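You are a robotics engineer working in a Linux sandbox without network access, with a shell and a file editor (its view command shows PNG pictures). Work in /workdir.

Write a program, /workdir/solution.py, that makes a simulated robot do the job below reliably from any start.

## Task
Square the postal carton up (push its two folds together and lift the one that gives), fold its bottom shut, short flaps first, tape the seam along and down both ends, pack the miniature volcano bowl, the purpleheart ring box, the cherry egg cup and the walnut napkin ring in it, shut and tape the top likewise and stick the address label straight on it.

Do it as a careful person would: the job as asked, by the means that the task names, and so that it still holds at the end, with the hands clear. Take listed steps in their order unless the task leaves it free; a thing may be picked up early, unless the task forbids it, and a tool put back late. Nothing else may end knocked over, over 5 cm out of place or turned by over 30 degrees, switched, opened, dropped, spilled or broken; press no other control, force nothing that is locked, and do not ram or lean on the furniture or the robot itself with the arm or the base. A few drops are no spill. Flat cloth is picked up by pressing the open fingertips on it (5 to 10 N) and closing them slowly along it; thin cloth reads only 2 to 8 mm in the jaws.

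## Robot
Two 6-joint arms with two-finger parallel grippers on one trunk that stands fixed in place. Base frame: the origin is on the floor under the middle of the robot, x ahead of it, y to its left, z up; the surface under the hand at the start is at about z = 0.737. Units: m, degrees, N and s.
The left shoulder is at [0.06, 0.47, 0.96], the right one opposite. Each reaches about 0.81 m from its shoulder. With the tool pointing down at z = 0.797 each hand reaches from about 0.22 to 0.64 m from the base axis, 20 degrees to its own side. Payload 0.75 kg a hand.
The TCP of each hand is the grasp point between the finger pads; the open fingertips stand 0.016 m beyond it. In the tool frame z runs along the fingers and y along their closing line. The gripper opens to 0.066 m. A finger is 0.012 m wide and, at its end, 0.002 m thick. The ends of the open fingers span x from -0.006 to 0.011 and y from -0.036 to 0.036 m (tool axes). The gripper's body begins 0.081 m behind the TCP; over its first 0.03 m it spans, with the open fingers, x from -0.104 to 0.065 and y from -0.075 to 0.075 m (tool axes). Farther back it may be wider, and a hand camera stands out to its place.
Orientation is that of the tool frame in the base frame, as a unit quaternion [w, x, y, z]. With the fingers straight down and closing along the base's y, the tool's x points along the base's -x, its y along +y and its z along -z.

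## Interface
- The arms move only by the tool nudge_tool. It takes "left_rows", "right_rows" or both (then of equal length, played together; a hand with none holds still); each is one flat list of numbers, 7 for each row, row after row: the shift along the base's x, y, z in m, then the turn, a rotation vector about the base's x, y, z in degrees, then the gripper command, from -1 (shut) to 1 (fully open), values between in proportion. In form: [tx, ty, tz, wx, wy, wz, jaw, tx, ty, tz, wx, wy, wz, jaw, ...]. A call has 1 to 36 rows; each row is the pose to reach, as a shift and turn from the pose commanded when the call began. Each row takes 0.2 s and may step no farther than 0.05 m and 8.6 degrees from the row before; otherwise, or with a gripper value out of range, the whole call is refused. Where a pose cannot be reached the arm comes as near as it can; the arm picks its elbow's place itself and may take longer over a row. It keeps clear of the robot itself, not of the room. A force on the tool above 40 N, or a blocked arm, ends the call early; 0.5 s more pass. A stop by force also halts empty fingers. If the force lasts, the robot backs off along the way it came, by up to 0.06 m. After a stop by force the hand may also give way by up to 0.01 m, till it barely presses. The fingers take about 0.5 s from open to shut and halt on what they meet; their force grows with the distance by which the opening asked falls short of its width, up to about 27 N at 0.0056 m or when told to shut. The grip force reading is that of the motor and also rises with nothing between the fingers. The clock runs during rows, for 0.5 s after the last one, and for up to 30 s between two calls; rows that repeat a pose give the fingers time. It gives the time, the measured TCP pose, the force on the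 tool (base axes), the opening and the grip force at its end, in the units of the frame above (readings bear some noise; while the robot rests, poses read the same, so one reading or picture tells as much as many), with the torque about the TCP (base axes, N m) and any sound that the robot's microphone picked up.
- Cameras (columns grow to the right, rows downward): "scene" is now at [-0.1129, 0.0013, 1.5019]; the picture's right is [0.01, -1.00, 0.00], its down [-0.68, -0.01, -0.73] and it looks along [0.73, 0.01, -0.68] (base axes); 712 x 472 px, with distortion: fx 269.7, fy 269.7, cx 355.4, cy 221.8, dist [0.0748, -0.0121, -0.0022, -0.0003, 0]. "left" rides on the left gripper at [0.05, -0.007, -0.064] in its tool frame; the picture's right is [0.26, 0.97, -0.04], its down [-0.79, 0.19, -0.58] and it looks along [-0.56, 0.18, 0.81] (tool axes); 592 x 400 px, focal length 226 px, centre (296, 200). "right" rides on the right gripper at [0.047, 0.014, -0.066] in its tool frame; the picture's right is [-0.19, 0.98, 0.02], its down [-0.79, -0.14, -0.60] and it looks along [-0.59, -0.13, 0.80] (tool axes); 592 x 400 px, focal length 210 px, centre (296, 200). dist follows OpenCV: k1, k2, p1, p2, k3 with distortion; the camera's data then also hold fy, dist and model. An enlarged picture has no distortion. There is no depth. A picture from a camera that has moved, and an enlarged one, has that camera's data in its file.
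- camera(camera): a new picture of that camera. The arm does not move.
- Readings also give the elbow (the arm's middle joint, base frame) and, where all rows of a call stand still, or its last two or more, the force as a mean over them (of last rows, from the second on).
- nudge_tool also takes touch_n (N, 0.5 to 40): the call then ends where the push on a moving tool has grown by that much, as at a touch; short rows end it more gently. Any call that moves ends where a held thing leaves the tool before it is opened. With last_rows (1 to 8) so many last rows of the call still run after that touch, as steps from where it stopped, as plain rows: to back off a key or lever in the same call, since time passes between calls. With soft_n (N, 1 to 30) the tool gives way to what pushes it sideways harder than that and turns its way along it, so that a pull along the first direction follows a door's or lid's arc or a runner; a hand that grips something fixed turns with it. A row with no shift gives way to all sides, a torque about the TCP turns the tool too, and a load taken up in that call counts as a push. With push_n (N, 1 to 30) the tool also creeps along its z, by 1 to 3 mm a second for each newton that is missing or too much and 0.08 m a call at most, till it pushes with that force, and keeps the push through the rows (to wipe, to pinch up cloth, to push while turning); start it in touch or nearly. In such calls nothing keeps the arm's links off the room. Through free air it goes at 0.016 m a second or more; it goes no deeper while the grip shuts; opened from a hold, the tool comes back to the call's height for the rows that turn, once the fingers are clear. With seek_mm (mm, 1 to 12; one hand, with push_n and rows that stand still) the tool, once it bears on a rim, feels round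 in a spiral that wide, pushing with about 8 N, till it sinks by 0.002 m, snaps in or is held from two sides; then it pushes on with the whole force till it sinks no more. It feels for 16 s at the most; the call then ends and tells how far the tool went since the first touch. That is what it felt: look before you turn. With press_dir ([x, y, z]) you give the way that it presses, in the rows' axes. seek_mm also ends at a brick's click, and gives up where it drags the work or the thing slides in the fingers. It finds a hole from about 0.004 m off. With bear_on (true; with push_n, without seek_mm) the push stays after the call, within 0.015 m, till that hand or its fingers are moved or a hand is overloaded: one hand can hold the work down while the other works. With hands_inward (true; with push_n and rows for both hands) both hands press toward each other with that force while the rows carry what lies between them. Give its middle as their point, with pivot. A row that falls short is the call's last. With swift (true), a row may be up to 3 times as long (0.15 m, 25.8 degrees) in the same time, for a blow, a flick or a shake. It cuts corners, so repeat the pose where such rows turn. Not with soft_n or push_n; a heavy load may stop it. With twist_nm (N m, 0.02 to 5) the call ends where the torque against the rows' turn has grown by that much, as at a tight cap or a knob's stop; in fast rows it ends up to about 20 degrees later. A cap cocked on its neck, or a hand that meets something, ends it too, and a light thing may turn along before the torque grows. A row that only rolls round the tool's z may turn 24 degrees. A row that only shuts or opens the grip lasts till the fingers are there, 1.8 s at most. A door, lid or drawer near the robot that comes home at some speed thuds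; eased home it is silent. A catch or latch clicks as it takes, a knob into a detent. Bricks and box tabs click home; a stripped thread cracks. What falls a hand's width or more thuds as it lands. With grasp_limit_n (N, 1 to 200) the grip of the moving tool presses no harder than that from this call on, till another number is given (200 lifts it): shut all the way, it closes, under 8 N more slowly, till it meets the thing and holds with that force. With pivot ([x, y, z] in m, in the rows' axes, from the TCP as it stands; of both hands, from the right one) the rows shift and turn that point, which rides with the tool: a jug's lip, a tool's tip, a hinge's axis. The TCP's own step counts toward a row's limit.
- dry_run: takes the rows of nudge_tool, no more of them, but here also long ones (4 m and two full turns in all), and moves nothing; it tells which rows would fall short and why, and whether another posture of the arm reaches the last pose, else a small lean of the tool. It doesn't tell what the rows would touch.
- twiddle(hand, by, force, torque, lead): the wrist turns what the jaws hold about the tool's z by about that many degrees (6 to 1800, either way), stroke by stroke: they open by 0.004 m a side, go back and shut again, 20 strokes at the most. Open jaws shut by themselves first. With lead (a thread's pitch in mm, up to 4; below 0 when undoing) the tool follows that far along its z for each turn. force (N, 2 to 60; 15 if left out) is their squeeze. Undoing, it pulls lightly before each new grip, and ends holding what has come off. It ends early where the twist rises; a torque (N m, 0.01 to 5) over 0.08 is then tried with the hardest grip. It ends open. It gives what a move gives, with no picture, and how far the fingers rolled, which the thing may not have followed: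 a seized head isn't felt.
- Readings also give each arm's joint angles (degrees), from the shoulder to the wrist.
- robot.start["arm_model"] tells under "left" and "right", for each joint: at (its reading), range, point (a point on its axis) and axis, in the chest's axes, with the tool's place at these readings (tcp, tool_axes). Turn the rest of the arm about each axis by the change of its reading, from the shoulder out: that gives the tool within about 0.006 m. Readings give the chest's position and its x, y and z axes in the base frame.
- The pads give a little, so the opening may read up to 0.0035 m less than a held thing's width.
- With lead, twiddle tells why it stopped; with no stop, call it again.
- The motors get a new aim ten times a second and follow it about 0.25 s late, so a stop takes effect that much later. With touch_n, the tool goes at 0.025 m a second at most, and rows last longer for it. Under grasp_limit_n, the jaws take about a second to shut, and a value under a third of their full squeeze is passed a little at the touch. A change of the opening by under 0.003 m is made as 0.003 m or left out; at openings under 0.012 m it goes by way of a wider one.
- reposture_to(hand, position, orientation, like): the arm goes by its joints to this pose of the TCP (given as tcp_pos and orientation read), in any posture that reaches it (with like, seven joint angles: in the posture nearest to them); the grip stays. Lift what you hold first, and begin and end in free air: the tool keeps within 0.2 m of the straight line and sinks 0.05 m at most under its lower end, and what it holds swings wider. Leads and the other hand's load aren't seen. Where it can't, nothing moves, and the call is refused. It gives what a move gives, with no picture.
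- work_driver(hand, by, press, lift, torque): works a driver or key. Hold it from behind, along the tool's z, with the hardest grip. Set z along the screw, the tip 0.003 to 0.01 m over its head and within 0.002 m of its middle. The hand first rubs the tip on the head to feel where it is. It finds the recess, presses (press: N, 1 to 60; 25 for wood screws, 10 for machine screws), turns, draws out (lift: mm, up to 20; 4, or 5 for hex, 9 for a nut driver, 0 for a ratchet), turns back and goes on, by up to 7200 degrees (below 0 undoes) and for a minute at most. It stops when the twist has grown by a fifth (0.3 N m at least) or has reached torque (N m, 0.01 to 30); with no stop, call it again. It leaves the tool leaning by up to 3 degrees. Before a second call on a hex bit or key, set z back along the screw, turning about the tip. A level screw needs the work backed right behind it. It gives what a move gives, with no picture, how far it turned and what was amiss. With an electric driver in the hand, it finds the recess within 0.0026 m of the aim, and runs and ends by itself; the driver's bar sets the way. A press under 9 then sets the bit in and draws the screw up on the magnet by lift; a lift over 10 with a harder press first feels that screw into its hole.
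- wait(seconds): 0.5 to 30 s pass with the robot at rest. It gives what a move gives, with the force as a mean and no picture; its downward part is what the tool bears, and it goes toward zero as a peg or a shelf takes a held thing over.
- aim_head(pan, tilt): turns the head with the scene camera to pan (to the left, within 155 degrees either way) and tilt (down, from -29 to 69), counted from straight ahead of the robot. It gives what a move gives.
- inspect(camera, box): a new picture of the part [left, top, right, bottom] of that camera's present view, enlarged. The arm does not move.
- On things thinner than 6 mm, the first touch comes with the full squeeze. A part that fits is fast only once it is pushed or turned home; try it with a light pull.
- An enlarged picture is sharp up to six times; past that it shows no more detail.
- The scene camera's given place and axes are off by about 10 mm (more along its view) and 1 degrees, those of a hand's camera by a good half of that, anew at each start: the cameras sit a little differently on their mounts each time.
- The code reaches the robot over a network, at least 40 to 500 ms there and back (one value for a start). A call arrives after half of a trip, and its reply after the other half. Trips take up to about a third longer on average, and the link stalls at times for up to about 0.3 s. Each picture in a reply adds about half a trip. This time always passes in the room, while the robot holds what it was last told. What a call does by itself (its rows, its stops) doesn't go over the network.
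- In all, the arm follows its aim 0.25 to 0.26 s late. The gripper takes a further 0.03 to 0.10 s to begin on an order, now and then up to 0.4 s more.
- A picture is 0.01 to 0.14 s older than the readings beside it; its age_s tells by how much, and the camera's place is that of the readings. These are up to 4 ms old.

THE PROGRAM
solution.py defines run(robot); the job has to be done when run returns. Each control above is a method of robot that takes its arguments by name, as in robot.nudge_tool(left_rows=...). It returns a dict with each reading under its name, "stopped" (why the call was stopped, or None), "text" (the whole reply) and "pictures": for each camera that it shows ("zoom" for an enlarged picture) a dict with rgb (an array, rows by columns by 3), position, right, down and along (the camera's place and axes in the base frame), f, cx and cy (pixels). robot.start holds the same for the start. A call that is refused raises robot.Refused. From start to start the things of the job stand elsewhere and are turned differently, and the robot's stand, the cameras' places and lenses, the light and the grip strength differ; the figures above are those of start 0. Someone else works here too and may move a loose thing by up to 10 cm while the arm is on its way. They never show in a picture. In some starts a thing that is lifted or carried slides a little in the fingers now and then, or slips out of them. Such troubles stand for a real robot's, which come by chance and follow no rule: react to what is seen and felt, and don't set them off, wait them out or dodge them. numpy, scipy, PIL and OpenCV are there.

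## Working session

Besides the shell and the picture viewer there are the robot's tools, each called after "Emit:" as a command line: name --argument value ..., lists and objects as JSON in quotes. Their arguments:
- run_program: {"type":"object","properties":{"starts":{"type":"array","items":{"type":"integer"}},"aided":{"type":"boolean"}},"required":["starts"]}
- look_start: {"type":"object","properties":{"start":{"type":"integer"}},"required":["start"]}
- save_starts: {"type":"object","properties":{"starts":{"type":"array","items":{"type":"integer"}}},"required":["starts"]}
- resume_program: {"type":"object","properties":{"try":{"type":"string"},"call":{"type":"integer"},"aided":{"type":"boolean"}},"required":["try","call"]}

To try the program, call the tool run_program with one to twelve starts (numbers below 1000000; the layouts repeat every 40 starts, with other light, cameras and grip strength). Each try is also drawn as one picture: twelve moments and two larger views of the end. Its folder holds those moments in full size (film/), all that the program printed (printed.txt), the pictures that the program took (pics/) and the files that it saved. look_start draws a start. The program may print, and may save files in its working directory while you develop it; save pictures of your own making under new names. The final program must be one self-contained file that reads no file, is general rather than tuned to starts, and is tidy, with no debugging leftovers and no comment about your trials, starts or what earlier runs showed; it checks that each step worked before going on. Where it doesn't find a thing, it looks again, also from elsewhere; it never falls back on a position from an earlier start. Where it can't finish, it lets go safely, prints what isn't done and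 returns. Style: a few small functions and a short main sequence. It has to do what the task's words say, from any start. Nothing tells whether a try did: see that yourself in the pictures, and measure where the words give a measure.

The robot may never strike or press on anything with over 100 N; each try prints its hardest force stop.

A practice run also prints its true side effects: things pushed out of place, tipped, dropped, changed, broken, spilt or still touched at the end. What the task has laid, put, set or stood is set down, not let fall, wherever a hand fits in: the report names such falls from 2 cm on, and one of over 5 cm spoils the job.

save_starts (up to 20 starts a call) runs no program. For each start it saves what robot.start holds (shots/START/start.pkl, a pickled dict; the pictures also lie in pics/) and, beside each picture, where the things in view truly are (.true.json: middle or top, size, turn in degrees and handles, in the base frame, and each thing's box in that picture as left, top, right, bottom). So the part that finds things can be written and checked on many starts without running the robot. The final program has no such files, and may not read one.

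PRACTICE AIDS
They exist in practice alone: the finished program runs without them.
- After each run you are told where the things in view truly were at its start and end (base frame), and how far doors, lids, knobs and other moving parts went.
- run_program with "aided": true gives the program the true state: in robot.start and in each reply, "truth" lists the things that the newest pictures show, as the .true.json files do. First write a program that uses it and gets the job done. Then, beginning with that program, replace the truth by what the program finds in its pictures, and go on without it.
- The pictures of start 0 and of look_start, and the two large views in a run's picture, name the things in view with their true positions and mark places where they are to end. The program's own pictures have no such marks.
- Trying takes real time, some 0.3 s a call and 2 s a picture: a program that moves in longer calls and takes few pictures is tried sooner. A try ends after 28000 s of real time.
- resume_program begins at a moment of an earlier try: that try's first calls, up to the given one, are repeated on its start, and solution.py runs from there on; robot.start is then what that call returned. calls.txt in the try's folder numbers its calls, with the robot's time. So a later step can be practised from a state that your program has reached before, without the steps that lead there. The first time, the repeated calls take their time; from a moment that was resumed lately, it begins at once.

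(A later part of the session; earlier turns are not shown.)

Emit:
run_program --starts '[133,81,83,85,89,94,96,100,101,105,106,109]' --aided true

```text
start 133: the program ran to its end; ended at 1375 s after 782 calls; force stops 0; side effects: none; picture: runs/101_start133/film.png
truly, at the start (base frame, m): postal carton middle [0.37, -0.13, 0.74], turned -94.0 degrees; miniature volcano bowl middle [0.264, 0.101, 0.748], turned -169.0 degrees; postal carton inside top [0.325, -0.127, 0.816], turned -94.0 degrees; purpleheart ring box middle [0.643, -0.097, 0.757], turned 65.0 degrees; cherry egg cup middle [0.391, 0.122, 0.759], turned 98.0 degrees; walnut napkin ring middle [0.344, 0.066, 0.754], turned 83.0 degrees; address label middle [0.522, 0.084, 0.813], turned -81.0 degrees; postal carton left bottom flap middle [0.287, -0.094, 0.746], turned to 0.0 degrees (shut 90.0, open 0.0); postal carton front bottom flap middle [0.281, -0.124, 0.74], turned to 0.0 degrees (shut 90.0, open 0.0); postal carton left wall middle [0.372, -0.099, 0.746], turned to 2.0 degrees (shut 90.0, open 0.0); postal carton back bottom flap middle [0.271, -0.273, 0.749], turned to 0.0 degrees (shut 90.0, open 0.0); postal carton back wall middle [0.36, -0.279, 0.749], turned to 178.0 degrees (shut 90.0, open 0.0); postal carton left top flap middle [0.456, -0.105, 0.746], turned to 0.0 degrees (shut 90.0, open 0.0); postal carton front top flap middle [0.458, -0.135, 0.74], turned to 0.0 degrees (shut 90.0, open 0.0); postal carton back top flap middle [0.449, -0.285, 0.749], turned to 0.0 degrees (shut 90.0, open 0.0); jaw screw middle [0.457, 0.234, 0.772], turned -169.0 degrees
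truly, at the end (base frame, m): postal carton middle [0.442, -0.025, 0.79], turned -19.0 degrees; miniature volcano bowl middle [0.385, -0.052, 0.755], turned -73.0 degrees; postal carton inside top [0.417, -0.097, 0.746], turned -19.0 degrees; cherry egg cup middle [0.396, -0.119, 0.764], turned -120.0 degrees; walnut napkin ring middle [0.455, -0.143, 0.761], turned -131.0 degrees; address label middle [0.447, -0.076, 0.843], turned -109.0 degrees; dovetail jaw middle [0.274, 0.473, 0.751], turned 9.0 degrees; dovetail jaw middle [0.302, 0.6, 0.751], turned 52.0 degrees; dovetail jaw middle [0.457, 0.549, 0.751], turned 81.0 degrees; red tape gun middle [0.488, -0.476, 0.767], turned -37.0 degrees; red hex key middle [0.555, 0.252, 0.795], turned -79.0 degrees; screw rack middle [0.457, 0.234, 0.756], turned -79.0 degrees; dovetail jaw middle [0.587, 0.561, 0.751], turned 112.0 degrees; postal carton back top flap middle [0.407, -0.135, 0.841], turned to 90.2 degrees (shut 90.0, open 0.0); postal carton back wall middle [0.394, -0.171, 0.79], turned to 91.1 degrees (shut 90.0, open 0.0); postal carton right top flap middle [0.483, -0.121, 0.837], turned to 90.0 degrees (shut 90.0, open 0.0)
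truly, parts that move: postal carton left bottom flap turns from 90 (shut) to 0 (open) degrees: 0 at the start, 0 to 155.6 on the way, 89.7 at the end; postal carton front bottom flap turns from 90 (shut) to 0 (open) degrees: 0 at the start, -1.4 to 90.5 on the way, 90 at the end; postal carton left wall turns from 90 (shut) to 0 (open) degrees: 2 at the start, 2 to 135 on the way, 88.9 at the end; postal carton back bottom flap turns from 90 (shut) to 0 (open) degrees: 0 at the start, -11.8 to 90.5 on the way, 90 at the end; postal carton back wall turns from 90 (shut) to 0 (open) degrees: 178 at the start, 45 to 178 on the way, 91.1 at the end; postal carton left top flap turns from 90 (shut) to 0 (open) degrees: 0 at the start, 0 to 151.5 on the way, 90 at the end; postal carton front top flap turns from 90 (shut) to 0 (open) degrees: 0 at the start, -32.7 to 90.3 on the way, 90.3 at the end; postal carton back top flap turns from 90 (shut) to 0 (open) degrees: 0 at the start, -44.3 to 90.3 on the way, 90.2 at the end

start 81: the program ran to its end; ended at 1500 s after 752 calls; force stops 0; side effects: none; picture: runs/101_start81/film.png
truly, at the start (base frame, m): miniature volcano bowl middle [0.301, 0.241, 0.752], turned -43.0 degrees; postal carton inside top [0.432, -0.081, 0.821], turned -71.0 degrees; purpleheart ring box middle [0.323, 0.156, 0.764], turned -64.0 degrees; cherry egg cup middle [0.391, 0.23, 0.762], turned -84.0 degrees; walnut napkin ring middle [0.425, 0.111, 0.758], turned -93.0 degrees; address label middle [0.564, 0.174, 0.818], turned -98.0 degrees; postal carton left bottom flap middle [0.384, -0.066, 0.751], turned to 0.0 degrees (shut 90.0, open 0.0); postal carton front bottom flap middle [0.39, -0.096, 0.744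], turned to 0.0 degrees (shut 90.0, open 0.0); postal carton left wall middle [0.464, -0.038, 0.751], turned to 2.0 degrees (shut 90.0, open 0.0); postal carton back bottom flap middle [0.44, -0.237, 0.753], turned to 0.0 degrees (shut 90.0, open 0.0); postal carton left top flap middle [0.544, -0.01, 0.751], turned to 0.0 degrees (shut 90.0, open 0.0); postal carton back wall middle [0.523, -0.208, 0.753], turned to 178.0 degrees (shut 90.0, open 0.0); postal carton front top flap middle [0.558, -0.037, 0.744], turned to 0.0 degrees (shut 90.0, open 0.0); postal carton back top flap middle [0.607, -0.179, 0.753], turned to 0.0 degrees (shut 90.0, open 0.0); jaw screw middle [0.352, 0.354, 0.776], turned 170.0 degrees; jaw screw middle [0.443, 0.337, 0.776], turned 170.0 degrees
truly, at the end (base frame, m): postal carton middle [0.431, -0.024, 0.795], turned -19.0 degrees; miniature volcano bowl middle [0.37, -0.051, 0.76], turned -70.0 degrees; postal carton inside top [0.406, -0.097, 0.75], turned -19.0 degrees; purpleheart ring box middle [0.431, -0.068, 0.769], turned -38.0 degrees; cherry egg cup middle [0.387, -0.121, 0.766], turned 63.0 degrees; walnut napkin ring middle [0.443, -0.148, 0.765], turned 29.0 degrees; address label middle [0.42, -0.068, 0.847], turned -108.0 degrees; jaw screw middle [0.352, 0.354, 0.776], turned 170.0 degrees; dovetail jaw middle [0.415, 0.542, 0.756], turned 11.0 degrees; dovetail jaw middle [0.32, 0.596, 0.756], turned 93.0 degrees; screw rack middle [0.443, 0.337, 0.761], turned -100.0 degrees; red hex key middle [0.541, 0.32, 0.799], turned -100.0 degrees; red tape gun middle [0.494, -0.382, 0.771], turned -17.0 degrees; dovetail jaw middle [0.443, 0.669, 0.756], turned 93.0 degrees; postal carton back top flap middle [0.396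, -0.134, 0.845], turned to 90.1 degrees (shut 90.0, open 0.0); postal carton back wall middle [0.384, -0.171, 0.795], turned to 91.4 degrees (shut 90.0, open 0.0)
truly, parts that move: postal carton left bottom flap turns from 90 (shut) to 0 (open) degrees: 0 at the start, 0 to 155.5 on the way, 89.7 at the end; postal carton front bottom flap turns from 90 (shut) to 0 (open) degrees: 0 at the start, -1.2 to 90.7 on the way, 90 at the end; postal carton left wall turns from 90 (shut) to 0 (open) degrees: 2 at the start, 2 to 118.2 on the way, 88.6 at the end; postal carton back bottom flap turns from 90 (shut) to 0 (open) degrees: 0 at the start, -12 to 90.7 on the way, 90 at the end; postal carton left top flap turns from 90 (shut) to 0 (open) degrees: 0 at the start, -0.9 to 152.6 on the way, 90.2 at the end; postal carton back wall turns from 90 (shut) to 0 (open) degrees: 178 at the start, 61.8 to 178 on the way, 91.4 at the end; postal carton front top flap turns from 90 (shut) to 0 (open) degrees: 0 at the start, -32 to 90.3 on the way, 90.3 at the end; postal carton back top flap turns from 90 (shut) to 0 (open) degrees: 0 at the start, -47.7 to 90.3 on the way, 90.1 at the end

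start 83: the program ran to its end; ended at 1599 s after 795 calls; force stops 0; side effects: none; picture: runs/101_start83/film.png
truly, at the start (base frame, m): postal carton middle [0.425, -0.178, 0.744], turned -74.0 degrees; miniature volcano bowl middle [0.326, 0.137, 0.753], turned 116.0 degrees; postal carton inside top [0.382, -0.191, 0.821], turned -74.0 degrees; purpleheart ring box middle [0.481, 0.022, 0.762], turned -69.0 degrees; cherry egg cup middle [0.405, 0.125, 0.762], turned -72.0 degrees; walnut napkin ring middle [0.384, -0.013, 0.758], turned -74.0 degrees; address label middle [0.57, 0.014, 0.817], turned -90.0 degrees; postal carton left bottom flap middle [0.335, -0.173, 0.75], turned to 0.0 degrees (shut 90.0, open 0.0); postal carton front bottom flap middle [0.339, -0.203, 0.744], turned to 0.0 degrees (shut 90.0, open 0.0); postal carton left wall middle [0.416, -0.149, 0.75], turned to 2.0 degrees (shut 90.0, open 0.0); postal carton left top flap middle [0.498, -0.125, 0.75], turned to 0.0 degrees (shut 90.0, open 0.0); postal carton back bottom flap middle [0.382, -0.347, 0.753], turned to 0.0 degrees (shut 90.0, open 0.0); postal carton front top flap middle [0.51, -0.153, 0.744], turned to 0.0 degrees (shut 90.0, open 0.0); jaw screw middle [0.456, 0.207, 0.776], turned 173.0 degrees; postal carton back wall middle [0.467, -0.322, 0.753], turned to 178.0 degrees (shut 90.0, open 0.0); red hex key middle [0.555, 0.194, 0.799], turned -97.0 degrees
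truly, at the end (base frame, m): postal carton middle [0.431, -0.027, 0.795], turned -20.0 degrees; miniature volcano bowl middle [0.373, -0.053, 0.76], turned 120.0 degrees; postal carton inside top [0.405, -0.099, 0.75], turned -20.0 degrees; purpleheart ring box middle [0.434, -0.068, 0.768], turned -78.0 degrees; cherry egg cup middle [0.385, -0.122, 0.767], turned 61.0 degrees; walnut napkin ring middle [0.441, -0.152, 0.765], turned 163.0 degrees; address label middle [0.418, -0.073, 0.847], turned -107.0 degrees; dovetail jaw middle [0.357, 0.405, 0.756], turned 26.0 degrees; dovetail jaw middle [0.352, 0.503, 0.756], turned 111.0 degrees; red tape gun middle [0.376, -0.531, 0.771], turned 7.0 degrees; dovetail jaw middle [0.55, 0.53, 0.756], turned 60.0 degrees; screw rack middle [0.456, 0.207, 0.761], turned -97.0 degrees; red hex key middle [0.555, 0.194, 0.799], turned -97.0 degrees; postal carton back top flap middle [0.395, -0.137, 0.845], turned to 90.1 degrees (shut 90.0, open 0.0); postal carton back wall middle [0.381, -0.173, 0.795], turned to 91.4 degrees (shut 90.0, open 0.0); postal carton right top flap middle [0.47, -0.125, 0.841], turned to 90.0 degrees (shut 90.0, open 0.0)
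truly, parts that move: postal carton left bottom flap turns from 90 (shut) to 0 (open) degrees: 0 at the start, 0 to 153.3 on the way, 89.7 at the end; postal carton front bottom flap turns from 90 (shut) to 0 (open) degrees: 0 at the start, -1.4 to 90.3 on the way, 90 at the end; postal carton left wall turns from 90 (shut) to 0 (open) degrees: 2 at the start, 2 to 135 on the way, 88.6 at the end; postal carton left top flap turns from 90 (shut) to 0 (open) degrees: 0 at the start, 0 to 151 on the way, 90 at the end; postal carton back bottom flap turns from 90 (shut) to 0 (open) degrees: 0 at the start, -8.1 to 90.4 on the way, 90 at the end; postal carton front top flap turns from 90 (shut) to 0 (open) degrees: 0 at the start, -35.5 to 90.3 on the way, 90.3 at the end; postal carton back wall turns from 90 (shut) to 0 (open) degrees: 178 at the start, 45 to 178 on the way, 91.4 at the end; postal carton right bottom flap turns from 90 (shut) to 0 (open) degrees: -0 at the start, -0.1 to 152.7 on the way, 89.7 at the end

start 85: the program ran to its end; ended at 1449 s after 762 calls; force stops 0; side effects: none; picture: runs/101_start85/film.png
truly, at the start (base frame, m): miniature volcano bowl middle [0.499, 0.179, 0.743], turned -91.0 degrees; postal carton inside top [0.353, -0.048, 0.81], turned -74.0 degrees; purpleheart ring box middle [0.402, 0.139, 0.753], turned 153.0 degrees; cherry egg cup middle [0.471, 0.268, 0.753], turned 171.0 degrees; walnut napkin ring middle [0.358, 0.233, 0.748], turned 145.0 degrees; address label middle [0.616, 0.198, 0.807], turned -100.0 degrees; red hex key middle [0.52, 0.393, 0.789], turned -74.0 degrees; jaw screw middle [0.424, 0.365, 0.766], turned -164.0 degrees; jaw screw middle [0.468, 0.378, 0.766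], turned -164.0 degrees; jaw screw middle [0.38, 0.352, 0.766], turned -164.0 degrees; screw rack middle [0.424, 0.365, 0.75], turned -74.0 degrees; postal carton left bottom flap middle [0.306, -0.03, 0.74], turned to 0.0 degrees (shut 90.0, open 0.0); postal carton left wall middle [0.388, -0.006, 0.74], turned to 2.0 degrees (shut 90.0, open 0.0); postal carton front bottom flap middle [0.311, -0.06, 0.734], turned to 0.0 degrees (shut 90.0, open 0.0); postal carton left top flap middle [0.469, 0.018, 0.74], turned to 0.0 degrees (shut 90.0, open 0.0); postal carton back bottom flap middle [0.354, -0.204, 0.743], turned to 0.0 degrees (shut 90.0, open 0.0)
truly, at the end (base frame, m): postal carton middle [0.43, -0.02, 0.784], turned -16.0 degrees; miniature volcano bowl middle [0.374, -0.053, 0.75], turned -67.0 degrees; cherry egg cup middle [0.392, -0.117, 0.758], turned -46.0 degrees; address label middle [0.416, -0.064, 0.837], turned -106.0 degrees; jaw screw middle [0.38, 0.352, 0.766], turned -164.0 degrees; jaw screw middle [0.424, 0.365, 0.766], turned -164.0 degrees; red hex key middle [0.52, 0.393, 0.789], turned -74.0 degrees; jaw screw middle [0.468, 0.378, 0.766], turned -164.0 degrees; screw rack middle [0.424, 0.365, 0.75], turned -74.0 degrees; dovetail jaw middle [0.428, 0.547, 0.745], turned -27.0 degrees; red tape gun middle [0.453, -0.351, 0.761], turned 5.0 degrees; dovetail jaw middle [0.492, 0.629, 0.745], turned 90.0 degrees; dovetail jaw middle [0.33, 0.723, 0.745], turned 30.0 degrees; postal carton back top flap middle [0.401, -0.131, 0.835], turned to 90.1 degrees (shut 90.0, open 0.0); postal carton back wall middle [0.39, -0.168, 0.784], turned to 90.9 degrees (shut 90.0, open 0.0); duster middle [0.461, -0.68, 0.749], its own corners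 [[0.507, -0.653, 0.733], [0.548, -0.732, 0.751], [0.351, -0.736, 0.732], [0.439, -0.59, 0.733]], 31% lying open
truly, parts that move: postal carton left bottom flap turns from 90 (shut) to 0 (open) degrees: 0 at the start, 0 to 153.5 on the way, 89.7 at the end; postal carton left wall turns from 90 (shut) to 0 (open) degrees: 2 at the start, 2 to 92.5 on the way, 89.1 at the end; postal carton front bottom flap turns from 90 (shut) to 0 (open) degrees: 0 at the start, -1.3 to 90.5 on the way, 90 at the end; postal carton left top flap turns from 90 (shut) to 0 (open) degrees: 0 at the start, -0.6 to 147.1 on the way, 90 at the end; postal carton back bottom flap turns from 90 (shut) to 0 (open) degrees: 0 at the start, -10.8 to 90.5 on the way, 90 at the end; postal carton front top flap turns from 90 (shut) to 0 (open) degrees: 0 at the start, -37.4 to 90.3 on the way, 90.3 at the end; postal carton back wall turns from 90 (shut) to 0 (open) degrees: 178 at the start, 45 to 178 on the way, 90.9 at the end; postal carton back top flap turns from 90 (shut) to 0 (open) degrees: 0 at the start, -45.1 to 90.3 on the way, 90.1 at the end

start 89: the program ran to its end; ended at 1534 s after 811 calls; force stops 0; side effects: none; picture: runs/101_start89/film.png
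truly, at the start (base frame, m): postal carton middle [0.43, -0.087, 0.744], turned -97.0 degrees; miniature volcano bowl middle [0.298, 0.219, 0.753], turned 89.0 degrees; postal carton inside top [0.386, -0.082, 0.821], turned -97.0 degrees; purpleheart ring box middle [0.454, 0.182, 0.765], turned -179.0 degrees; cherry egg cup middle [0.286, 0.027, 0.762], turned -4.0 degrees; walnut napkin ring middle [0.372, 0.061, 0.758], turned 10.0 degrees; address label middle [0.554, 0.099, 0.818], turned -90.0 degrees; postal carton back bottom flap middle [0.323, -0.225, 0.753], turned to 0.0 degrees (shut 90.0, open 0.0); postal carton back wall middle [0.411, -0.236, 0.753], turned to 178.0 degrees (shut 90.0, open 0.0); postal carton front bottom flap middle [0.342, -0.076, 0.744], turned to 0.0 degrees (shut 90.0, open 0.0); postal carton left bottom flap middle [0.349, -0.047, 0.751], turned to 0.0 degrees (shut 90.0, open 0.0); postal carton left wall middle [0.434, -0.058, 0.751], turned to 2.0 degrees (shut 90.0, open 0.0); postal carton back top flap middle [0.499, -0.247, 0.753], turned to 0.0 degrees (shut 90.0, open 0.0); jaw screw middle [0.426, 0.323, 0.777], turned 165.0 degrees; jaw screw middle [0.381, 0.335, 0.777], turned 165.0 degrees; red hex key middle [0.566, 0.284, 0.8], turned -106.0 degrees
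truly, at the end (base frame, m): postal carton middle [0.422, -0.025, 0.795], turned -18.0 degrees; miniature volcano bowl middle [0.364, -0.055, 0.76], turned 108.0 degrees; postal carton inside top [0.398, -0.098, 0.75], turned -18.0 degrees; purpleheart ring box middle [0.425, -0.07, 0.77], turned 161.0 degrees; cherry egg cup middle [0.376, -0.121, 0.768], turned 134.0 degrees; walnut napkin ring middle [0.435, -0.147, 0.765], turned -131.0 degrees; address label middle [0.411, -0.071, 0.847], turned -108.0 degrees; jaw screw middle [0.381, 0.335, 0.777], turned 165.0 degrees; dovetail jaw middle [0.299, 0.532, 0.756], turned 57.0 degrees; jaw screw middle [0.426, 0.323, 0.777], turned 165.0 degrees; dovetail jaw middle [0.333, 0.63, 0.756], turned 74.0 degrees; screw rack middle [0.47, 0.311, 0.761], turned -105.0 degrees; red tape gun middle [0.466, -0.421, 0.772], turned 15.0 degrees; red hex key middle [0.566, 0.284, 0.8], turned -106.0 degrees; dovetail jaw middle [0.44, 0.642, 0.756], turned 106.0 degrees; dovetail jaw middle [0.529, 0.549, 0.756], turned 46.0 degrees
truly, parts that move: postal carton back bottom flap turns from 90 (shut) to 0 (open) degrees: 0 at the start, -8.9 to 90.4 on the way, 90 at the end; postal carton back wall turns from 90 (shut) to 0 (open) degrees: 178 at the start, 45 to 178 on the way, 91.4 at the end; postal carton front bottom flap turns from 90 (shut) to 0 (open) degrees: 0 at the start, -1.3 to 90.5 on the way, 90 at the end; postal carton left bottom flap turns from 90 (shut) to 0 (open) degrees: 0 at the start, 0 to 156.6 on the way, 89.7 at the end; postal carton left wall turns from 90 (shut) to 0 (open) degrees: 2 at the start, 2 to 135 on the way, 88.6 at the end; postal carton back top flap turns from 90 (shut)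 to 0 (open) degrees: 0 at the start, -43.7 to 90.3 on the way, 90.2 at the end; postal carton left top flap turns from 90 (shut) to 0 (open) degrees: 0 at the start, -0.1 to 153.4 on the way, 90.2 at the end; postal carton front top flap turns from 90 (shut) to 0 (open) degrees: 0 at the start, -37.8 to 90.3 on the way, 90.3 at the end

start 94: the program ran to its end; ended at 1305 s after 691 calls; force stops 0; side effects: none; picture: runs/101_start94/film.png
truly, at the start (base frame, m): postal carton middle [0.423, -0.08, 0.736], turned -85.0 degrees; miniature volcano bowl middle [0.333, 0.197, 0.744], turned -9.0 degrees; postal carton inside top [0.378, -0.083, 0.813], turned -85.0 degrees; purpleheart ring box middle [0.289, 0.101, 0.754], turned 87.0 degrees; cherry egg cup middle [0.36, 0.09, 0.755], turned -6.0 degrees; walnut napkin ring middle [0.437, 0.191, 0.75], turned -70.0 degrees; address label middle [0.605, 0.155, 0.809], turned -87.0 degrees; red hex key middle [0.534, 0.286, 0.791], turned -107.0 degrees; jaw screw middle [0.438, 0.315, 0.768], turned 163.0 degrees; jaw screw middle [0.394, 0.329, 0.768], turned 163.0 degrees; jaw screw middle [0.482, 0.302, 0.768], turned 163.0 degrees; jaw screw middle [0.35, 0.343, 0.768], turned 163.0 degrees; screw rack middle [0.438, 0.315, 0.753], turned -107.0 degrees; postal carton front bottom flap middle [0.334, -0.087, 0.736], turned to 0.0 degrees (shut 90.0, open 0.0); postal carton back bottom flap middle [0.347, -0.236, 0.745], turned to 0.0 degrees (shut 90.0, open 0.0); postal carton left bottom flap middle [0.336, -0.057, 0.742], turned to 0.0 degrees (shut 90.0, open 0.0)
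truly, at the end (base frame, m): postal carton middle [0.425, -0.021, 0.787], turned -17.0 degrees; miniature volcano bowl middle [0.365, -0.051, 0.751], turned 116.0 degrees; postal carton inside top [0.402, -0.095, 0.742], turned -17.0 degrees; purpleheart ring box middle [0.426, -0.067, 0.759], turned 78.0 degrees; cherry egg cup middle [0.385, -0.115, 0.76], turned 135.0 degrees; walnut napkin ring middle [0.443, -0.147, 0.757], turned 154.0 degrees; address label middle [0.415, -0.066, 0.839], turned -107.0 degrees; jaw screw middle [0.35, 0.343, 0.768], turned 163.0 degrees; dovetail jaw middle [0.36, 0.461, 0.748], turned -6.0 degrees; jaw screw middle [0.394, 0.329, 0.768], turned 163.0 degrees; jaw screw middle [0.438, 0.315, 0.768], turned 163.0 degrees; dovetail jaw middle [0.377, 0.606, 0.748], turned 66.0 degrees; dovetail jaw middle [0.435, 0.557, 0.748], turned 142.0 degrees; screw rack middle [0.438, 0.315, 0.753], turned -107.0 degrees; jaw screw middle [0.482, 0.302, 0.768], turned 163.0 degrees; red hex key middle [0.534, 0.286, 0.791], turned -107.0 degrees
truly, parts that move: postal carton front bottom flap turns from 90 (shut) to 0 (open) degrees: 0 at the start, -1.4 to 90.5 on the way, 90 at the end; postal carton back bottom flap turns from 90 (shut) to 0 (open) degrees: 0 at the start, -8.1 to 90.5 on the way, 90 at the end; postal carton left bottom flap turns from 90 (shut) to 0 (open) degrees: 0 at the start, 0 to 152.5 on the way, 89.7 at the end; postal carton left wall turns from 90 (shut) to 0 (open) degrees: 2 at the start, 2 to 104.5 on the way, 88.4 at the end; postal carton left top flap turns from 90 (shut) to 0 (open) degrees: 0 at the start, 0 to 155.9 on the way, 92 at the end; postal carton front top flap turns from 90 (shut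) to 0 (open) degrees: 0 at the start, -24.1 to 90.4 on the way, 90.3 at the end; postal carton back wall turns from 90 (shut) to 0 (open) degrees: 178 at the start, 45 to 178 on the way, 91.6 at the end; postal carton back top flap turns from 90 (shut) to 0 (open) degrees: 0 at the start, -47.7 to 90.4 on the way, 90.2 at the end

start 96: the program ran to its end; ended at 1240 s after 678 calls; force stops 0; side effects: none; picture: runs/101_start96/film.png
truly, at the start (base frame, m): postal carton middle [0.426, -0.13, 0.75], turned -89.0 degrees; miniature volcano bowl middle [0.274, 0.127, 0.758], turned 46.0 degrees; postal carton inside top [0.382, -0.131, 0.827], turned -89.0 degrees; purpleheart ring box middle [0.451, 0.139, 0.769], turned -168.0 degrees; cherry egg cup middle [0.277, 0.029, 0.768], turned 65.0 degrees; walnut napkin ring middle [0.365, 0.15, 0.764], turned -89.0 degrees; address label middle [0.542, 0.073, 0.823], turned -89.0 degrees; postal carton front bottom flap middle [0.338, -0.132, 0.75], turned to 0.0 degrees (shut 90.0, open 0.0); postal carton left bottom flap middle [0.341, -0.101, 0.756], turned to 0.0 degrees (shut 90.0, open 0.0); postal carton back bottom flap middle [0.341, -0.281, 0.759], turned to 0.0 degrees (shut 90.0, open 0.0); postal carton left wall middle [0.426, -0.099, 0.756], turned to 2.0 degrees (shut 90.0, open 0.0); postal carton back wall middle [0.43, -0.279, 0.759], turned to 178.0 degrees (shut 90.0, open 0.0); postal carton front top flap middle [0.515, -0.127, 0.75], turned to 0.0 degrees (shut 90.0, open 0.0); postal carton left top flap middle [0.511, -0.097, 0.756], turned to 0.0 degrees (shut 90.0, open 0.0); postal carton back top flap middle [0.519, -0.277, 0.759], turned to 0.0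 degrees (shut 90.0, open 0.0); jaw screw middle [0.334, 0.248, 0.782], turned -173.0 degrees
truly, at the end (base frame, m): postal carton middle [0.435, -0.026, 0.8], turned -18.0 degrees; miniature volcano bowl middle [0.377, -0.054, 0.765], turned 99.0 degrees; postal carton inside top [0.412, -0.1, 0.756], turned -18.0 degrees; purpleheart ring box middle [0.438, -0.07, 0.775], turned 145.0 degrees; cherry egg cup middle [0.391, -0.125, 0.773], turned -125.0 degrees; walnut napkin ring middle [0.448, -0.151, 0.771], turned 120.0 degrees; address label middle [0.424, -0.072, 0.853], turned -106.0 degrees; dovetail jaw middle [0.274, 0.479, 0.762], turned -11.0 degrees; dovetail jaw middle [0.327, 0.593, 0.762], turned 92.0 degrees; jaw screw middle [0.334, 0.248, 0.782], turned -173.0 degrees; jaw screw middle [0.38, 0.253, 0.782], turned -173.0 degrees; dovetail jaw middle [0.423, 0.579, 0.762], turned 117.0 degrees; red tape gun middle [0.443, -0.477, 0.777], turned 40.0 degrees; red hex key middle [0.525, 0.27, 0.805], turned -83.0 degrees; screw rack middle [0.425, 0.258, 0.767], turned -83.0 degrees; dovetail jaw middle [0.523, 0.591, 0.762], turned 67.0 degrees
truly, parts that move: postal carton front bottom flap turns from 90 (shut) to 0 (open) degrees: 0 at the start, -1.4 to 90.5 on the way, 90 at the end; postal carton left bottom flap turns from 90 (shut) to 0 (open) degrees: 0 at the start, 0 to 153.6 on the way, 89.7 at the end; postal carton back bottom flap turns from 90 (shut) to 0 (open) degrees: 0 at the start, -11.2 to 90.5 on the way, 90 at the end; postal carton left wall turns from 90 (shut) to 0 (open) degrees: 2 at the start, 2 to 91.8 on the way, 88.8 at the end; postal carton back wall turns from 90 (shut) to 0 (open) degrees: 178 at the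 start, 45 to 178 on the way, 91.2 at the end; postal carton front top flap turns from 90 (shut) to 0 (open) degrees: 0 at the start, -36.6 to 90.3 on the way, 90.3 at the end; postal carton left top flap turns from 90 (shut) to 0 (open) degrees: 0 at the start, 0 to 151.8 on the way, 90.4 at the end; postal carton back top flap turns from 90 (shut) to 0 (open) degrees: 0 at the start, -44 to 90.3 on the way, 90.2 at the end

start 100: the program ran to its end; ended at 1184 s after 610 calls; force stops 0; side effects: none; picture: runs/101_start100/film.png
truly, at the start (base frame, m): miniature volcano bowl middle [0.309, 0.111, 0.757], turned -73.0 degrees; postal carton inside top [0.462, -0.137, 0.825], turned -101.0 degrees; purpleheart ring box middle [0.318, 0.002, 0.766], turned -163.0 degrees; cherry egg cup middle [0.415, 0.145, 0.769], turned 6.0 degrees; walnut napkin ring middle [0.43, 0.06, 0.763], turned 46.0 degrees; address label middle [0.584, 0.055, 0.822], turned -90.0 degrees; jaw screw middle [0.352, 0.215, 0.781], turned -167.0 degrees; jaw screw middle [0.397, 0.226, 0.781], turned -167.0 degrees; jaw screw middle [0.441, 0.236, 0.781], turned -167.0 degrees; red hex key middle [0.539, 0.259, 0.804], turned -77.0 degrees; screw rack middle [0.441, 0.236, 0.765], turned -77.0 degrees; jaw screw middle [0.486, 0.247, 0.781], turned -167.0 degrees; postal carton back bottom flap middle [0.39, -0.276, 0.758], turned to 0.0 degrees (shut 90.0, open 0.0); postal carton front bottom flap middle [0.419, -0.128, 0.749], turned to 0.0 degrees (shut 90.0, open 0.0); postal carton left bottom flap middle [0.428, -0.1, 0.755], turned to 0.0 degrees (shut 90.0, open 0.0); postal carton right bottom flap middle [0.388, -0.306, 0.751], turned to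 -0.0 degrees (shut 90.0, open 0.0)
truly, at the end (base frame, m): postal carton middle [0.421, -0.042, 0.799], turned -14.0 degrees; miniature volcano bowl middle [0.374, -0.064, 0.767], turned -64.0 degrees; purpleheart ring box middle [0.429, -0.088, 0.772], turned 144.0 degrees; cherry egg cup middle [0.398, -0.137, 0.772], turned 154.0 degrees; walnut napkin ring middle [0.364, -0.103, 0.772], turned 173.0 degrees; address label middle [0.584, 0.055, 0.822], turned -90.0 degrees; dovetail jaw middle [0.412, 0.394, 0.76], turned -41.0 degrees; dovetail jaw middle [0.364, 0.593, 0.76], turned 98.0 degrees; postal carton back top flap middle [0.385, -0.207, 0.885], turned to -23.6 degrees (shut 90.0, open 0.0); jaw screw middle [0.352, 0.215, 0.781], turned -167.0 degrees; jaw screw middle [0.397, 0.226, 0.781], turned -167.0 degrees; red hex key middle [0.539, 0.259, 0.804], turned -77.0 degrees; dovetail jaw middle [0.492, 0.593, 0.76], turned 124.0 degrees; red tape gun middle [0.482, -0.498, 0.776], turned 33.0 degrees; screw rack middle [0.441, 0.236, 0.765], turned -77.0 degrees; dovetail jaw middle [0.566, 0.509, 0.76], turned 30.0 degrees
truly, parts that move: postal carton back bottom flap turns from 90 (shut) to 0 (open) degrees: 0 at the start, -9.5 to 90.4 on the way, 90.3 at the end; postal carton front bottom flap turns from 90 (shut) to 0 (open) degrees: 0 at the start, -1.3 to 90.4 on the way, 90.3 at the end; postal carton left bottom flap turns from 90 (shut) to 0 (open) degrees: 0 at the start, 0 to 155.3 on the way, 90 at the end; postal carton right bottom flap turns from 90 (shut) to 0 (open) degrees: -0 at the start, -0 to 155.5 on the way, 90 at the end; postal carton back wall turns from 90 (shut) to 0 (open) degrees: 178 at the start, 45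 to 178 on the way, 92.6 at the end; postal carton left wall turns from 90 (shut) to 0 (open) degrees: 2 at the start, 2 to 92.5 on the way, 87.4 at the end; postal carton left top flap turns from 90 (shut) to 0 (open) degrees: 0 at the start, 0 to 0.4 on the way, 0.3 at the end; postal carton front top flap turns from 90 (shut) to 0 (open) degrees: 0 at the start, -35.8 to 2.5 on the way, -17.7 at the end

start 101: the program ran to its end; ended at 1413 s after 701 calls; force stops 0; side effects: none; picture: runs/101_start101/film.png
truly, at the start (base frame, m): miniature volcano bowl middle [0.426, 0.099, 0.757], turned -28.0 degrees; postal carton inside top [0.433, -0.088, 0.824], turned -108.0 degrees; purpleheart ring box middle [0.46, 0.173, 0.765], turned 175.0 degrees; cherry egg cup middle [0.355, 0.101, 0.766], turned 122.0 degrees; walnut napkin ring middle [0.495, 0.107, 0.762], turned -97.0 degrees; address label middle [0.614, 0.147, 0.821], turned -106.0 degrees; postal carton back bottom flap middle [0.345, -0.216, 0.757], turned to 0.0 degrees (shut 90.0, open 0.0); jaw screw middle [0.414, 0.252, 0.78], turned -152.0 degrees; postal carton front bottom flap middle [0.391, -0.074, 0.748], turned to 0.0 degrees (shut 90.0, open 0.0); postal carton left bottom flap middle [0.405, -0.047, 0.754], turned to 0.0 degrees (shut 90.0, open 0.0); postal carton back wall middle [0.429, -0.244, 0.757], turned to 178.0 degrees (shut 90.0, open 0.0); jaw screw middle [0.454, 0.273, 0.78], turned -152.0 degrees; postal carton left wall middle [0.485, -0.073, 0.754], turned to 2.0 degrees (shut 90.0, open 0.0); jaw screw middle [0.495, 0.294, 0.78], turned -152.0 degrees; screw rack middle [0.495, 0.294, 0.764], turned -62.0 degrees; postal carton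 back top flap middle [0.513, -0.272, 0.757], turned to 0.0 degrees (shut 90.0, open 0.0)
truly, at the end (base frame, m): postal carton middle [0.435, -0.027, 0.798], turned -20.0 degrees; miniature volcano bowl middle [0.38, -0.055, 0.764], turned -85.0 degrees; postal carton inside top [0.409, -0.1, 0.754], turned -20.0 degrees; purpleheart ring box middle [0.435, -0.076, 0.77], turned 151.0 degrees; cherry egg cup middle [0.389, -0.121, 0.771], turned -93.0 degrees; walnut napkin ring middle [0.447, -0.143, 0.769], turned 118.0 degrees; address label middle [0.422, -0.069, 0.851], turned -109.0 degrees; dovetail jaw middle [0.41, 0.517, 0.759], turned 5.0 degrees; dovetail jaw middle [0.331, 0.588, 0.759], turned 99.0 degrees; jaw screw middle [0.414, 0.252, 0.78], turned -152.0 degrees; jaw screw middle [0.454, 0.273, 0.78], turned -152.0 degrees; jaw screw middle [0.495, 0.294, 0.78], turned -152.0 degrees; red tape gun middle [0.465, -0.455, 0.775], turned -19.0 degrees; red hex key middle [0.584, 0.341, 0.803], turned -62.0 degrees; screw rack middle [0.495, 0.294, 0.764], turned -62.0 degrees; jaw screw middle [0.536, 0.316, 0.78], turned -152.0 degrees
truly, parts that move: postal carton back bottom flap turns from 90 (shut) to 0 (open) degrees: 0 at the start, -7.4 to 90.4 on the way, 90 at the end; postal carton front bottom flap turns from 90 (shut) to 0 (open) degrees: 0 at the start, -1.2 to 90.4 on the way, 90 at the end; postal carton left bottom flap turns from 90 (shut) to 0 (open) degrees: 0 at the start, 0 to 150.2 on the way, 89.7 at the end; postal carton back wall turns from 90 (shut) to 0 (open) degrees: 178 at the start, 45 to 178 on the way, 90.9 at the end; postal carton left wall turns from 90 (shut) to 0 (open) degrees: 2 at the start, 2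 to 97.3 on the way, 89.1 at the end; postal carton back top flap turns from 90 (shut) to 0 (open) degrees: 0 at the start, -47.1 to 90.3 on the way, 90.2 at the end; postal carton left top flap turns from 90 (shut) to 0 (open) degrees: 0 at the start, 0 to 150.1 on the way, 90 at the end; postal carton front top flap turns from 90 (shut) to 0 (open) degrees: 0 at the start, -34.9 to 90.3 on the way, 90.3 at the end

start 105: the program ran to its end; ended at 1345 s after 722 calls; force stops 0; side effects: none; picture: runs/101_start105/film.png
truly, at the start (base frame, m): postal carton middle [0.381, 0.011, 0.75], turned -80.0 degrees; miniature volcano bowl middle [0.296, 0.233, 0.758], turned 178.0 degrees; postal carton inside top [0.337, 0.003, 0.827], turned -80.0 degrees; purpleheart ring box middle [0.404, 0.201, 0.768], turned -165.0 degrees; cherry egg cup middle [0.262, 0.13, 0.769], turned -73.0 degrees; walnut napkin ring middle [0.36, 0.257, 0.765], turned -106.0 degrees; address label middle [0.517, 0.225, 0.823], turned -99.0 degrees; red hex key middle [0.503, 0.419, 0.805], turned -68.0 degrees; jaw screw middle [0.41, 0.382, 0.782], turned -158.0 degrees; jaw screw middle [0.367, 0.365, 0.782], turned -158.0 degrees; jaw screw middle [0.453, 0.399, 0.782], turned -158.0 degrees; jaw screw middle [0.325, 0.348, 0.782], turned -158.0 degrees; screw rack middle [0.41, 0.382, 0.767], turned -68.0 degrees; postal carton back bottom flap middle [0.32, -0.152, 0.759], turned to 0.0 degrees (shut 90.0, open 0.0); postal carton back wall middle [0.407, -0.137, 0.759], turned to 178.0 degrees (shut 90.0, open 0.0); postal carton front bottom flap middle [0.294, -0.005, 0.75], turned to 0.0 degrees (shut 90.0, open 0.0)
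truly, at the end (base frame, m): postal carton middle [0.425, -0.034, 0.8], turned -17.0 degrees; miniature volcano bowl middle [0.367, -0.064, 0.766], turned 109.0 degrees; purpleheart ring box middle [0.432, -0.076, 0.773], turned 161.0 degrees; walnut napkin ring middle [0.444, -0.156, 0.772], turned 113.0 degrees; address label middle [0.413, -0.079, 0.853], turned -107.0 degrees; jaw screw middle [0.325, 0.348, 0.782], turned -158.0 degrees; jaw screw middle [0.367, 0.365, 0.782], turned -158.0 degrees; jaw screw middle [0.41, 0.382, 0.782], turned -158.0 degrees; red hex key middle [0.503, 0.419, 0.805], turned -68.0 degrees; jaw screw middle [0.453, 0.399, 0.782], turned -158.0 degrees; screw rack middle [0.41, 0.382, 0.767], turned -68.0 degrees; dovetail jaw middle [0.333, 0.628, 0.762], turned 124.0 degrees; dovetail jaw middle [0.225, 0.624, 0.762], turned -33.0 degrees; dovetail jaw middle [0.403, 0.689, 0.762], turned 54.0 degrees; dovetail jaw middle [0.248, 0.706, 0.762], turned 108.0 degrees; red tape gun middle [0.513, -0.347, 0.777], turned -7.0 degrees
truly, parts that move: postal carton back bottom flap turns from 90 (shut) to 0 (open) degrees: 0 at the start, -9 to 90.5 on the way, 90 at the end; postal carton back wall turns from 90 (shut) to 0 (open) degrees: 178 at the start, 45 to 178 on the way, 91 at the end; postal carton front bottom flap turns from 90 (shut) to 0 (open) degrees: 0 at the start, -1.3 to 90.5 on the way, 90 at the end; postal carton left wall turns from 90 (shut) to 0 (open) degrees: 2 at the start, 2 to 135 on the way, 89 at the end; postal carton left bottom flap turns from 90 (shut) to 0 (open) degrees: 0 at the start, 0 to 154 on the way, 89.7 at the end; postal carton left top flap turns from 90 (shut) to 0 (open) degrees: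 0 at the start, -0.1 to 151.3 on the way, 90 at the end; postal carton front top flap turns from 90 (shut) to 0 (open) degrees: 0 at the start, -37.4 to 90.3 on the way, 90.3 at the end; postal carton back top flap turns from 90 (shut) to 0 (open) degrees: 0 at the start, -48 to 90.3 on the way, 90.2 at the end

start 106: the program ran to its end; ended at 1284 s after 721 calls; force stops 0; side effects: none; picture: runs/101_start106/film.png
truly, at the start (base frame, m): postal carton middle [0.372, -0.2, 0.743], turned -97.0 degrees; miniature volcano bowl middle [0.455, -0.019, 0.752], turned 62.0 degrees; postal carton inside top [0.328, -0.194, 0.82], turned -97.0 degrees; purpleheart ring box middle [0.402, 0.1, 0.762], turned -109.0 degrees; cherry egg cup middle [0.306, 0.032, 0.762], turned -10.0 degrees; walnut napkin ring middle [0.34, 0.105, 0.757], turned -75.0 degrees; address label middle [0.58, 0.0, 0.816], turned -122.0 degrees; postal carton left wall middle [0.376, -0.17, 0.749], turned to 2.0 degrees (shut 90.0, open 0.0); jaw screw middle [0.409, 0.218, 0.775], turned 155.0 degrees; jaw screw middle [0.45, 0.199, 0.775], turned 155.0 degrees; postal carton left bottom flap middle [0.292, -0.159, 0.749], turned to 0.0 degrees (shut 90.0, open 0.0); postal carton front bottom flap middle [0.284, -0.188, 0.743], turned to 0.0 degrees (shut 90.0, open 0.0); jaw screw middle [0.492, 0.179, 0.775], turned 155.0 degrees; red hex key middle [0.583, 0.137, 0.798], turned -115.0 degrees; postal carton back wall middle [0.353, -0.348, 0.752], turned to 178.0 degrees (shut 90.0, open 0.0); postal carton left top flap middle [0.46, -0.181, 0.749], turned to 0.0 degrees (shut 90.0, open 0.0)
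truly, at the end (base frame, m): postal carton middle [0.42, -0.023, 0.794], turned -17.0 degrees; miniature volcano bowl middle [0.362, -0.055, 0.759], turned 100.0 degrees; postal carton inside top [0.398, -0.096, 0.749], turned -17.0 degrees; purpleheart ring box middle [0.423, -0.069, 0.767], turned -137.0 degrees; cherry egg cup middle [0.383, -0.115, 0.765], turned 130.0 degrees; walnut napkin ring middle [0.436, -0.143, 0.764], turned -153.0 degrees; address label middle [0.41, -0.067, 0.846], turned -105.0 degrees; dovetail jaw middle [0.367, 0.469, 0.755], turned 22.0 degrees; dovetail jaw middle [0.358, 0.35, 0.755], turned -10.0 degrees; dovetail jaw middle [0.492, 0.56, 0.755], turned 140.0 degrees; jaw screw middle [0.409, 0.218, 0.775], turned 155.0 degrees; red tape gun middle [0.458, -0.544, 0.77], turned 31.0 degrees; dovetail jaw middle [0.553, 0.515, 0.755], turned 72.0 degrees; jaw screw middle [0.45, 0.199, 0.775], turned 155.0 degrees; postal carton back top flap middle [0.389, -0.134, 0.844], turned to 90.1 degrees (shut 90.0, open 0.0); postal carton back wall middle [0.378, -0.171, 0.794], turned to 91.0 degrees (shut 90.0, open 0.0)
truly, parts that move: postal carton left wall turns from 90 (shut) to 0 (open) degrees: 2 at the start, 2 to 135 on the way, 89 at the end; postal carton left bottom flap turns from 90 (shut) to 0 (open) degrees: 0 at the start, 0 to 154 on the way, 89.7 at the end; postal carton front bottom flap turns from 90 (shut) to 0 (open) degrees: 0 at the start, -1.3 to 90.5 on the way, 90 at the end; postal carton back wall turns from 90 (shut) to 0 (open) degrees: 178 at the start, 45 to 178 on the way, 91 at the end; postal carton left top flap turns from 90 (shut) to 0 (open) degrees: 0 at the start, 0 to 150.5 on the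 way, 89.9 at the end; postal carton back top flap turns from 90 (shut) to 0 (open) degrees: 0 at the start, -44.3 to 90.3 on the way, 90.1 at the end; postal carton front top flap turns from 90 (shut) to 0 (open) degrees: 0 at the start, -37.3 to 90.3 on the way, 90.2 at the end; postal carton back bottom flap turns from 90 (shut) to 0 (open) degrees: 0 at the start, -7.7 to 90.5 on the way, 90 at the end

start 109: the program ran to its end; ended at 1038 s after 560 calls; force stops 2, the hardest at 59 N; side effects: none; picture: runs/101_start109/film.png
truly, at the start (base frame, m): postal carton middle [0.378, -0.197, 0.737], turned -66.0 degrees; miniature volcano bowl middle [0.305, 0.05, 0.745], turned 159.0 degrees; postal carton inside top [0.337, -0.215, 0.814], turned -66.0 degrees; purpleheart ring box middle [0.302, -0.039, 0.756], turned 15.0 degrees; cherry egg cup middle [0.426, 0.003, 0.757], turned 81.0 degrees; walnut napkin ring middle [0.446, 0.082, 0.752], turned -117.0 degrees; address label middle [0.554, 0.014, 0.81], turned -98.0 degrees; postal carton left bottom flap middle [0.288, -0.203, 0.744], turned to 0.0 degrees (shut 90.0, open 0.0); postal carton left wall middle [0.366, -0.169, 0.744], turned to 2.0 degrees (shut 90.0, open 0.0); jaw screw middle [0.374, 0.173, 0.769], turned -172.0 degrees; postal carton front bottom flap middle [0.296, -0.232, 0.737], turned to 0.0 degrees (shut 90.0, open 0.0); jaw screw middle [0.42, 0.18, 0.769], turned -172.0 degrees; postal carton back wall middle [0.438, -0.335, 0.746], turned to 178.0 degrees (shut 90.0, open 0.0); postal carton back bottom flap middle [0.356, -0.37, 0.746], turned to 0.0 degrees (shut 90.0, open 0.0); postal carton left top flap middle [0.444, -0.136, 0.744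], turned to 0.0 degrees (shut 90.0, open 0.0); postal carton front top flap middle [0.459, -0.162, 0.737], turned to 0.0 degrees (shut 90.0, open 0.0)
truly, at the end (base frame, m): postal carton middle [0.374, -0.148, 0.737], turned -73.0 degrees; miniature volcano bowl middle [0.507, 0.13, 0.745], turned -99.0 degrees; postal carton inside top [0.331, -0.161, 0.814], turned -73.0 degrees; purpleheart ring box middle [0.274, 0.168, 0.756], turned 15.0 degrees; cherry egg cup middle [0.256, 0.123, 0.757], turned -95.0 degrees; walnut napkin ring middle [0.428, 0.109, 0.752], turned -119.0 degrees; address label middle [0.554, 0.014, 0.811], turned -98.0 degrees; dovetail jaw middle [0.383, 0.531, 0.749], turned 133.0 degrees; dovetail jaw middle [0.391, 0.357, 0.749], turned 24.0 degrees; dovetail jaw middle [0.482, 0.44, 0.749], turned 113.0 degrees; red tape gun middle [0.481, -0.546, 0.764], turned 49.0 degrees; red hex key middle [0.564, 0.201, 0.792], turned -82.0 degrees
truly, parts that move: postal carton left bottom flap turns from 90 (shut) to 0 (open) degrees: 0 at the start, -0.1 to 4.6 on the way, -0.1 at the end; postal carton left wall turns from 90 (shut) to 0 (open) degrees: 2 at the start, 2 to 79.8 on the way, 3.4 at the end; postal carton front bottom flap turns from 90 (shut) to 0 (open) degrees: 0 at the start, 0 to 0.8 on the way, 0.4 at the end; postal carton back wall turns from 90 (shut) to 0 (open) degrees: 178 at the start, 100.2 to 178 on the way, 176.6 at the end; postal carton back bottom flap turns from 90 (shut) to 0 (open) degrees: 0 at the start, 0 to 0.5 on the way, 0.5 at the end; postal carton left top flap turns from 90 (shut) to 0 (open) degrees: 0 at the start, -0.2 to 0 on the way, -0.1 at the end; postal carton front top flap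 turns from 90 (shut) to 0 (open) degrees: 0 at the start, 0 to 1.2 on the way, 0.4 at the end; postal carton back top flap turns from 90 (shut) to 0 (open) degrees: 0 at the start, 0 to 0.1 on the way, 0.1 at the end
```

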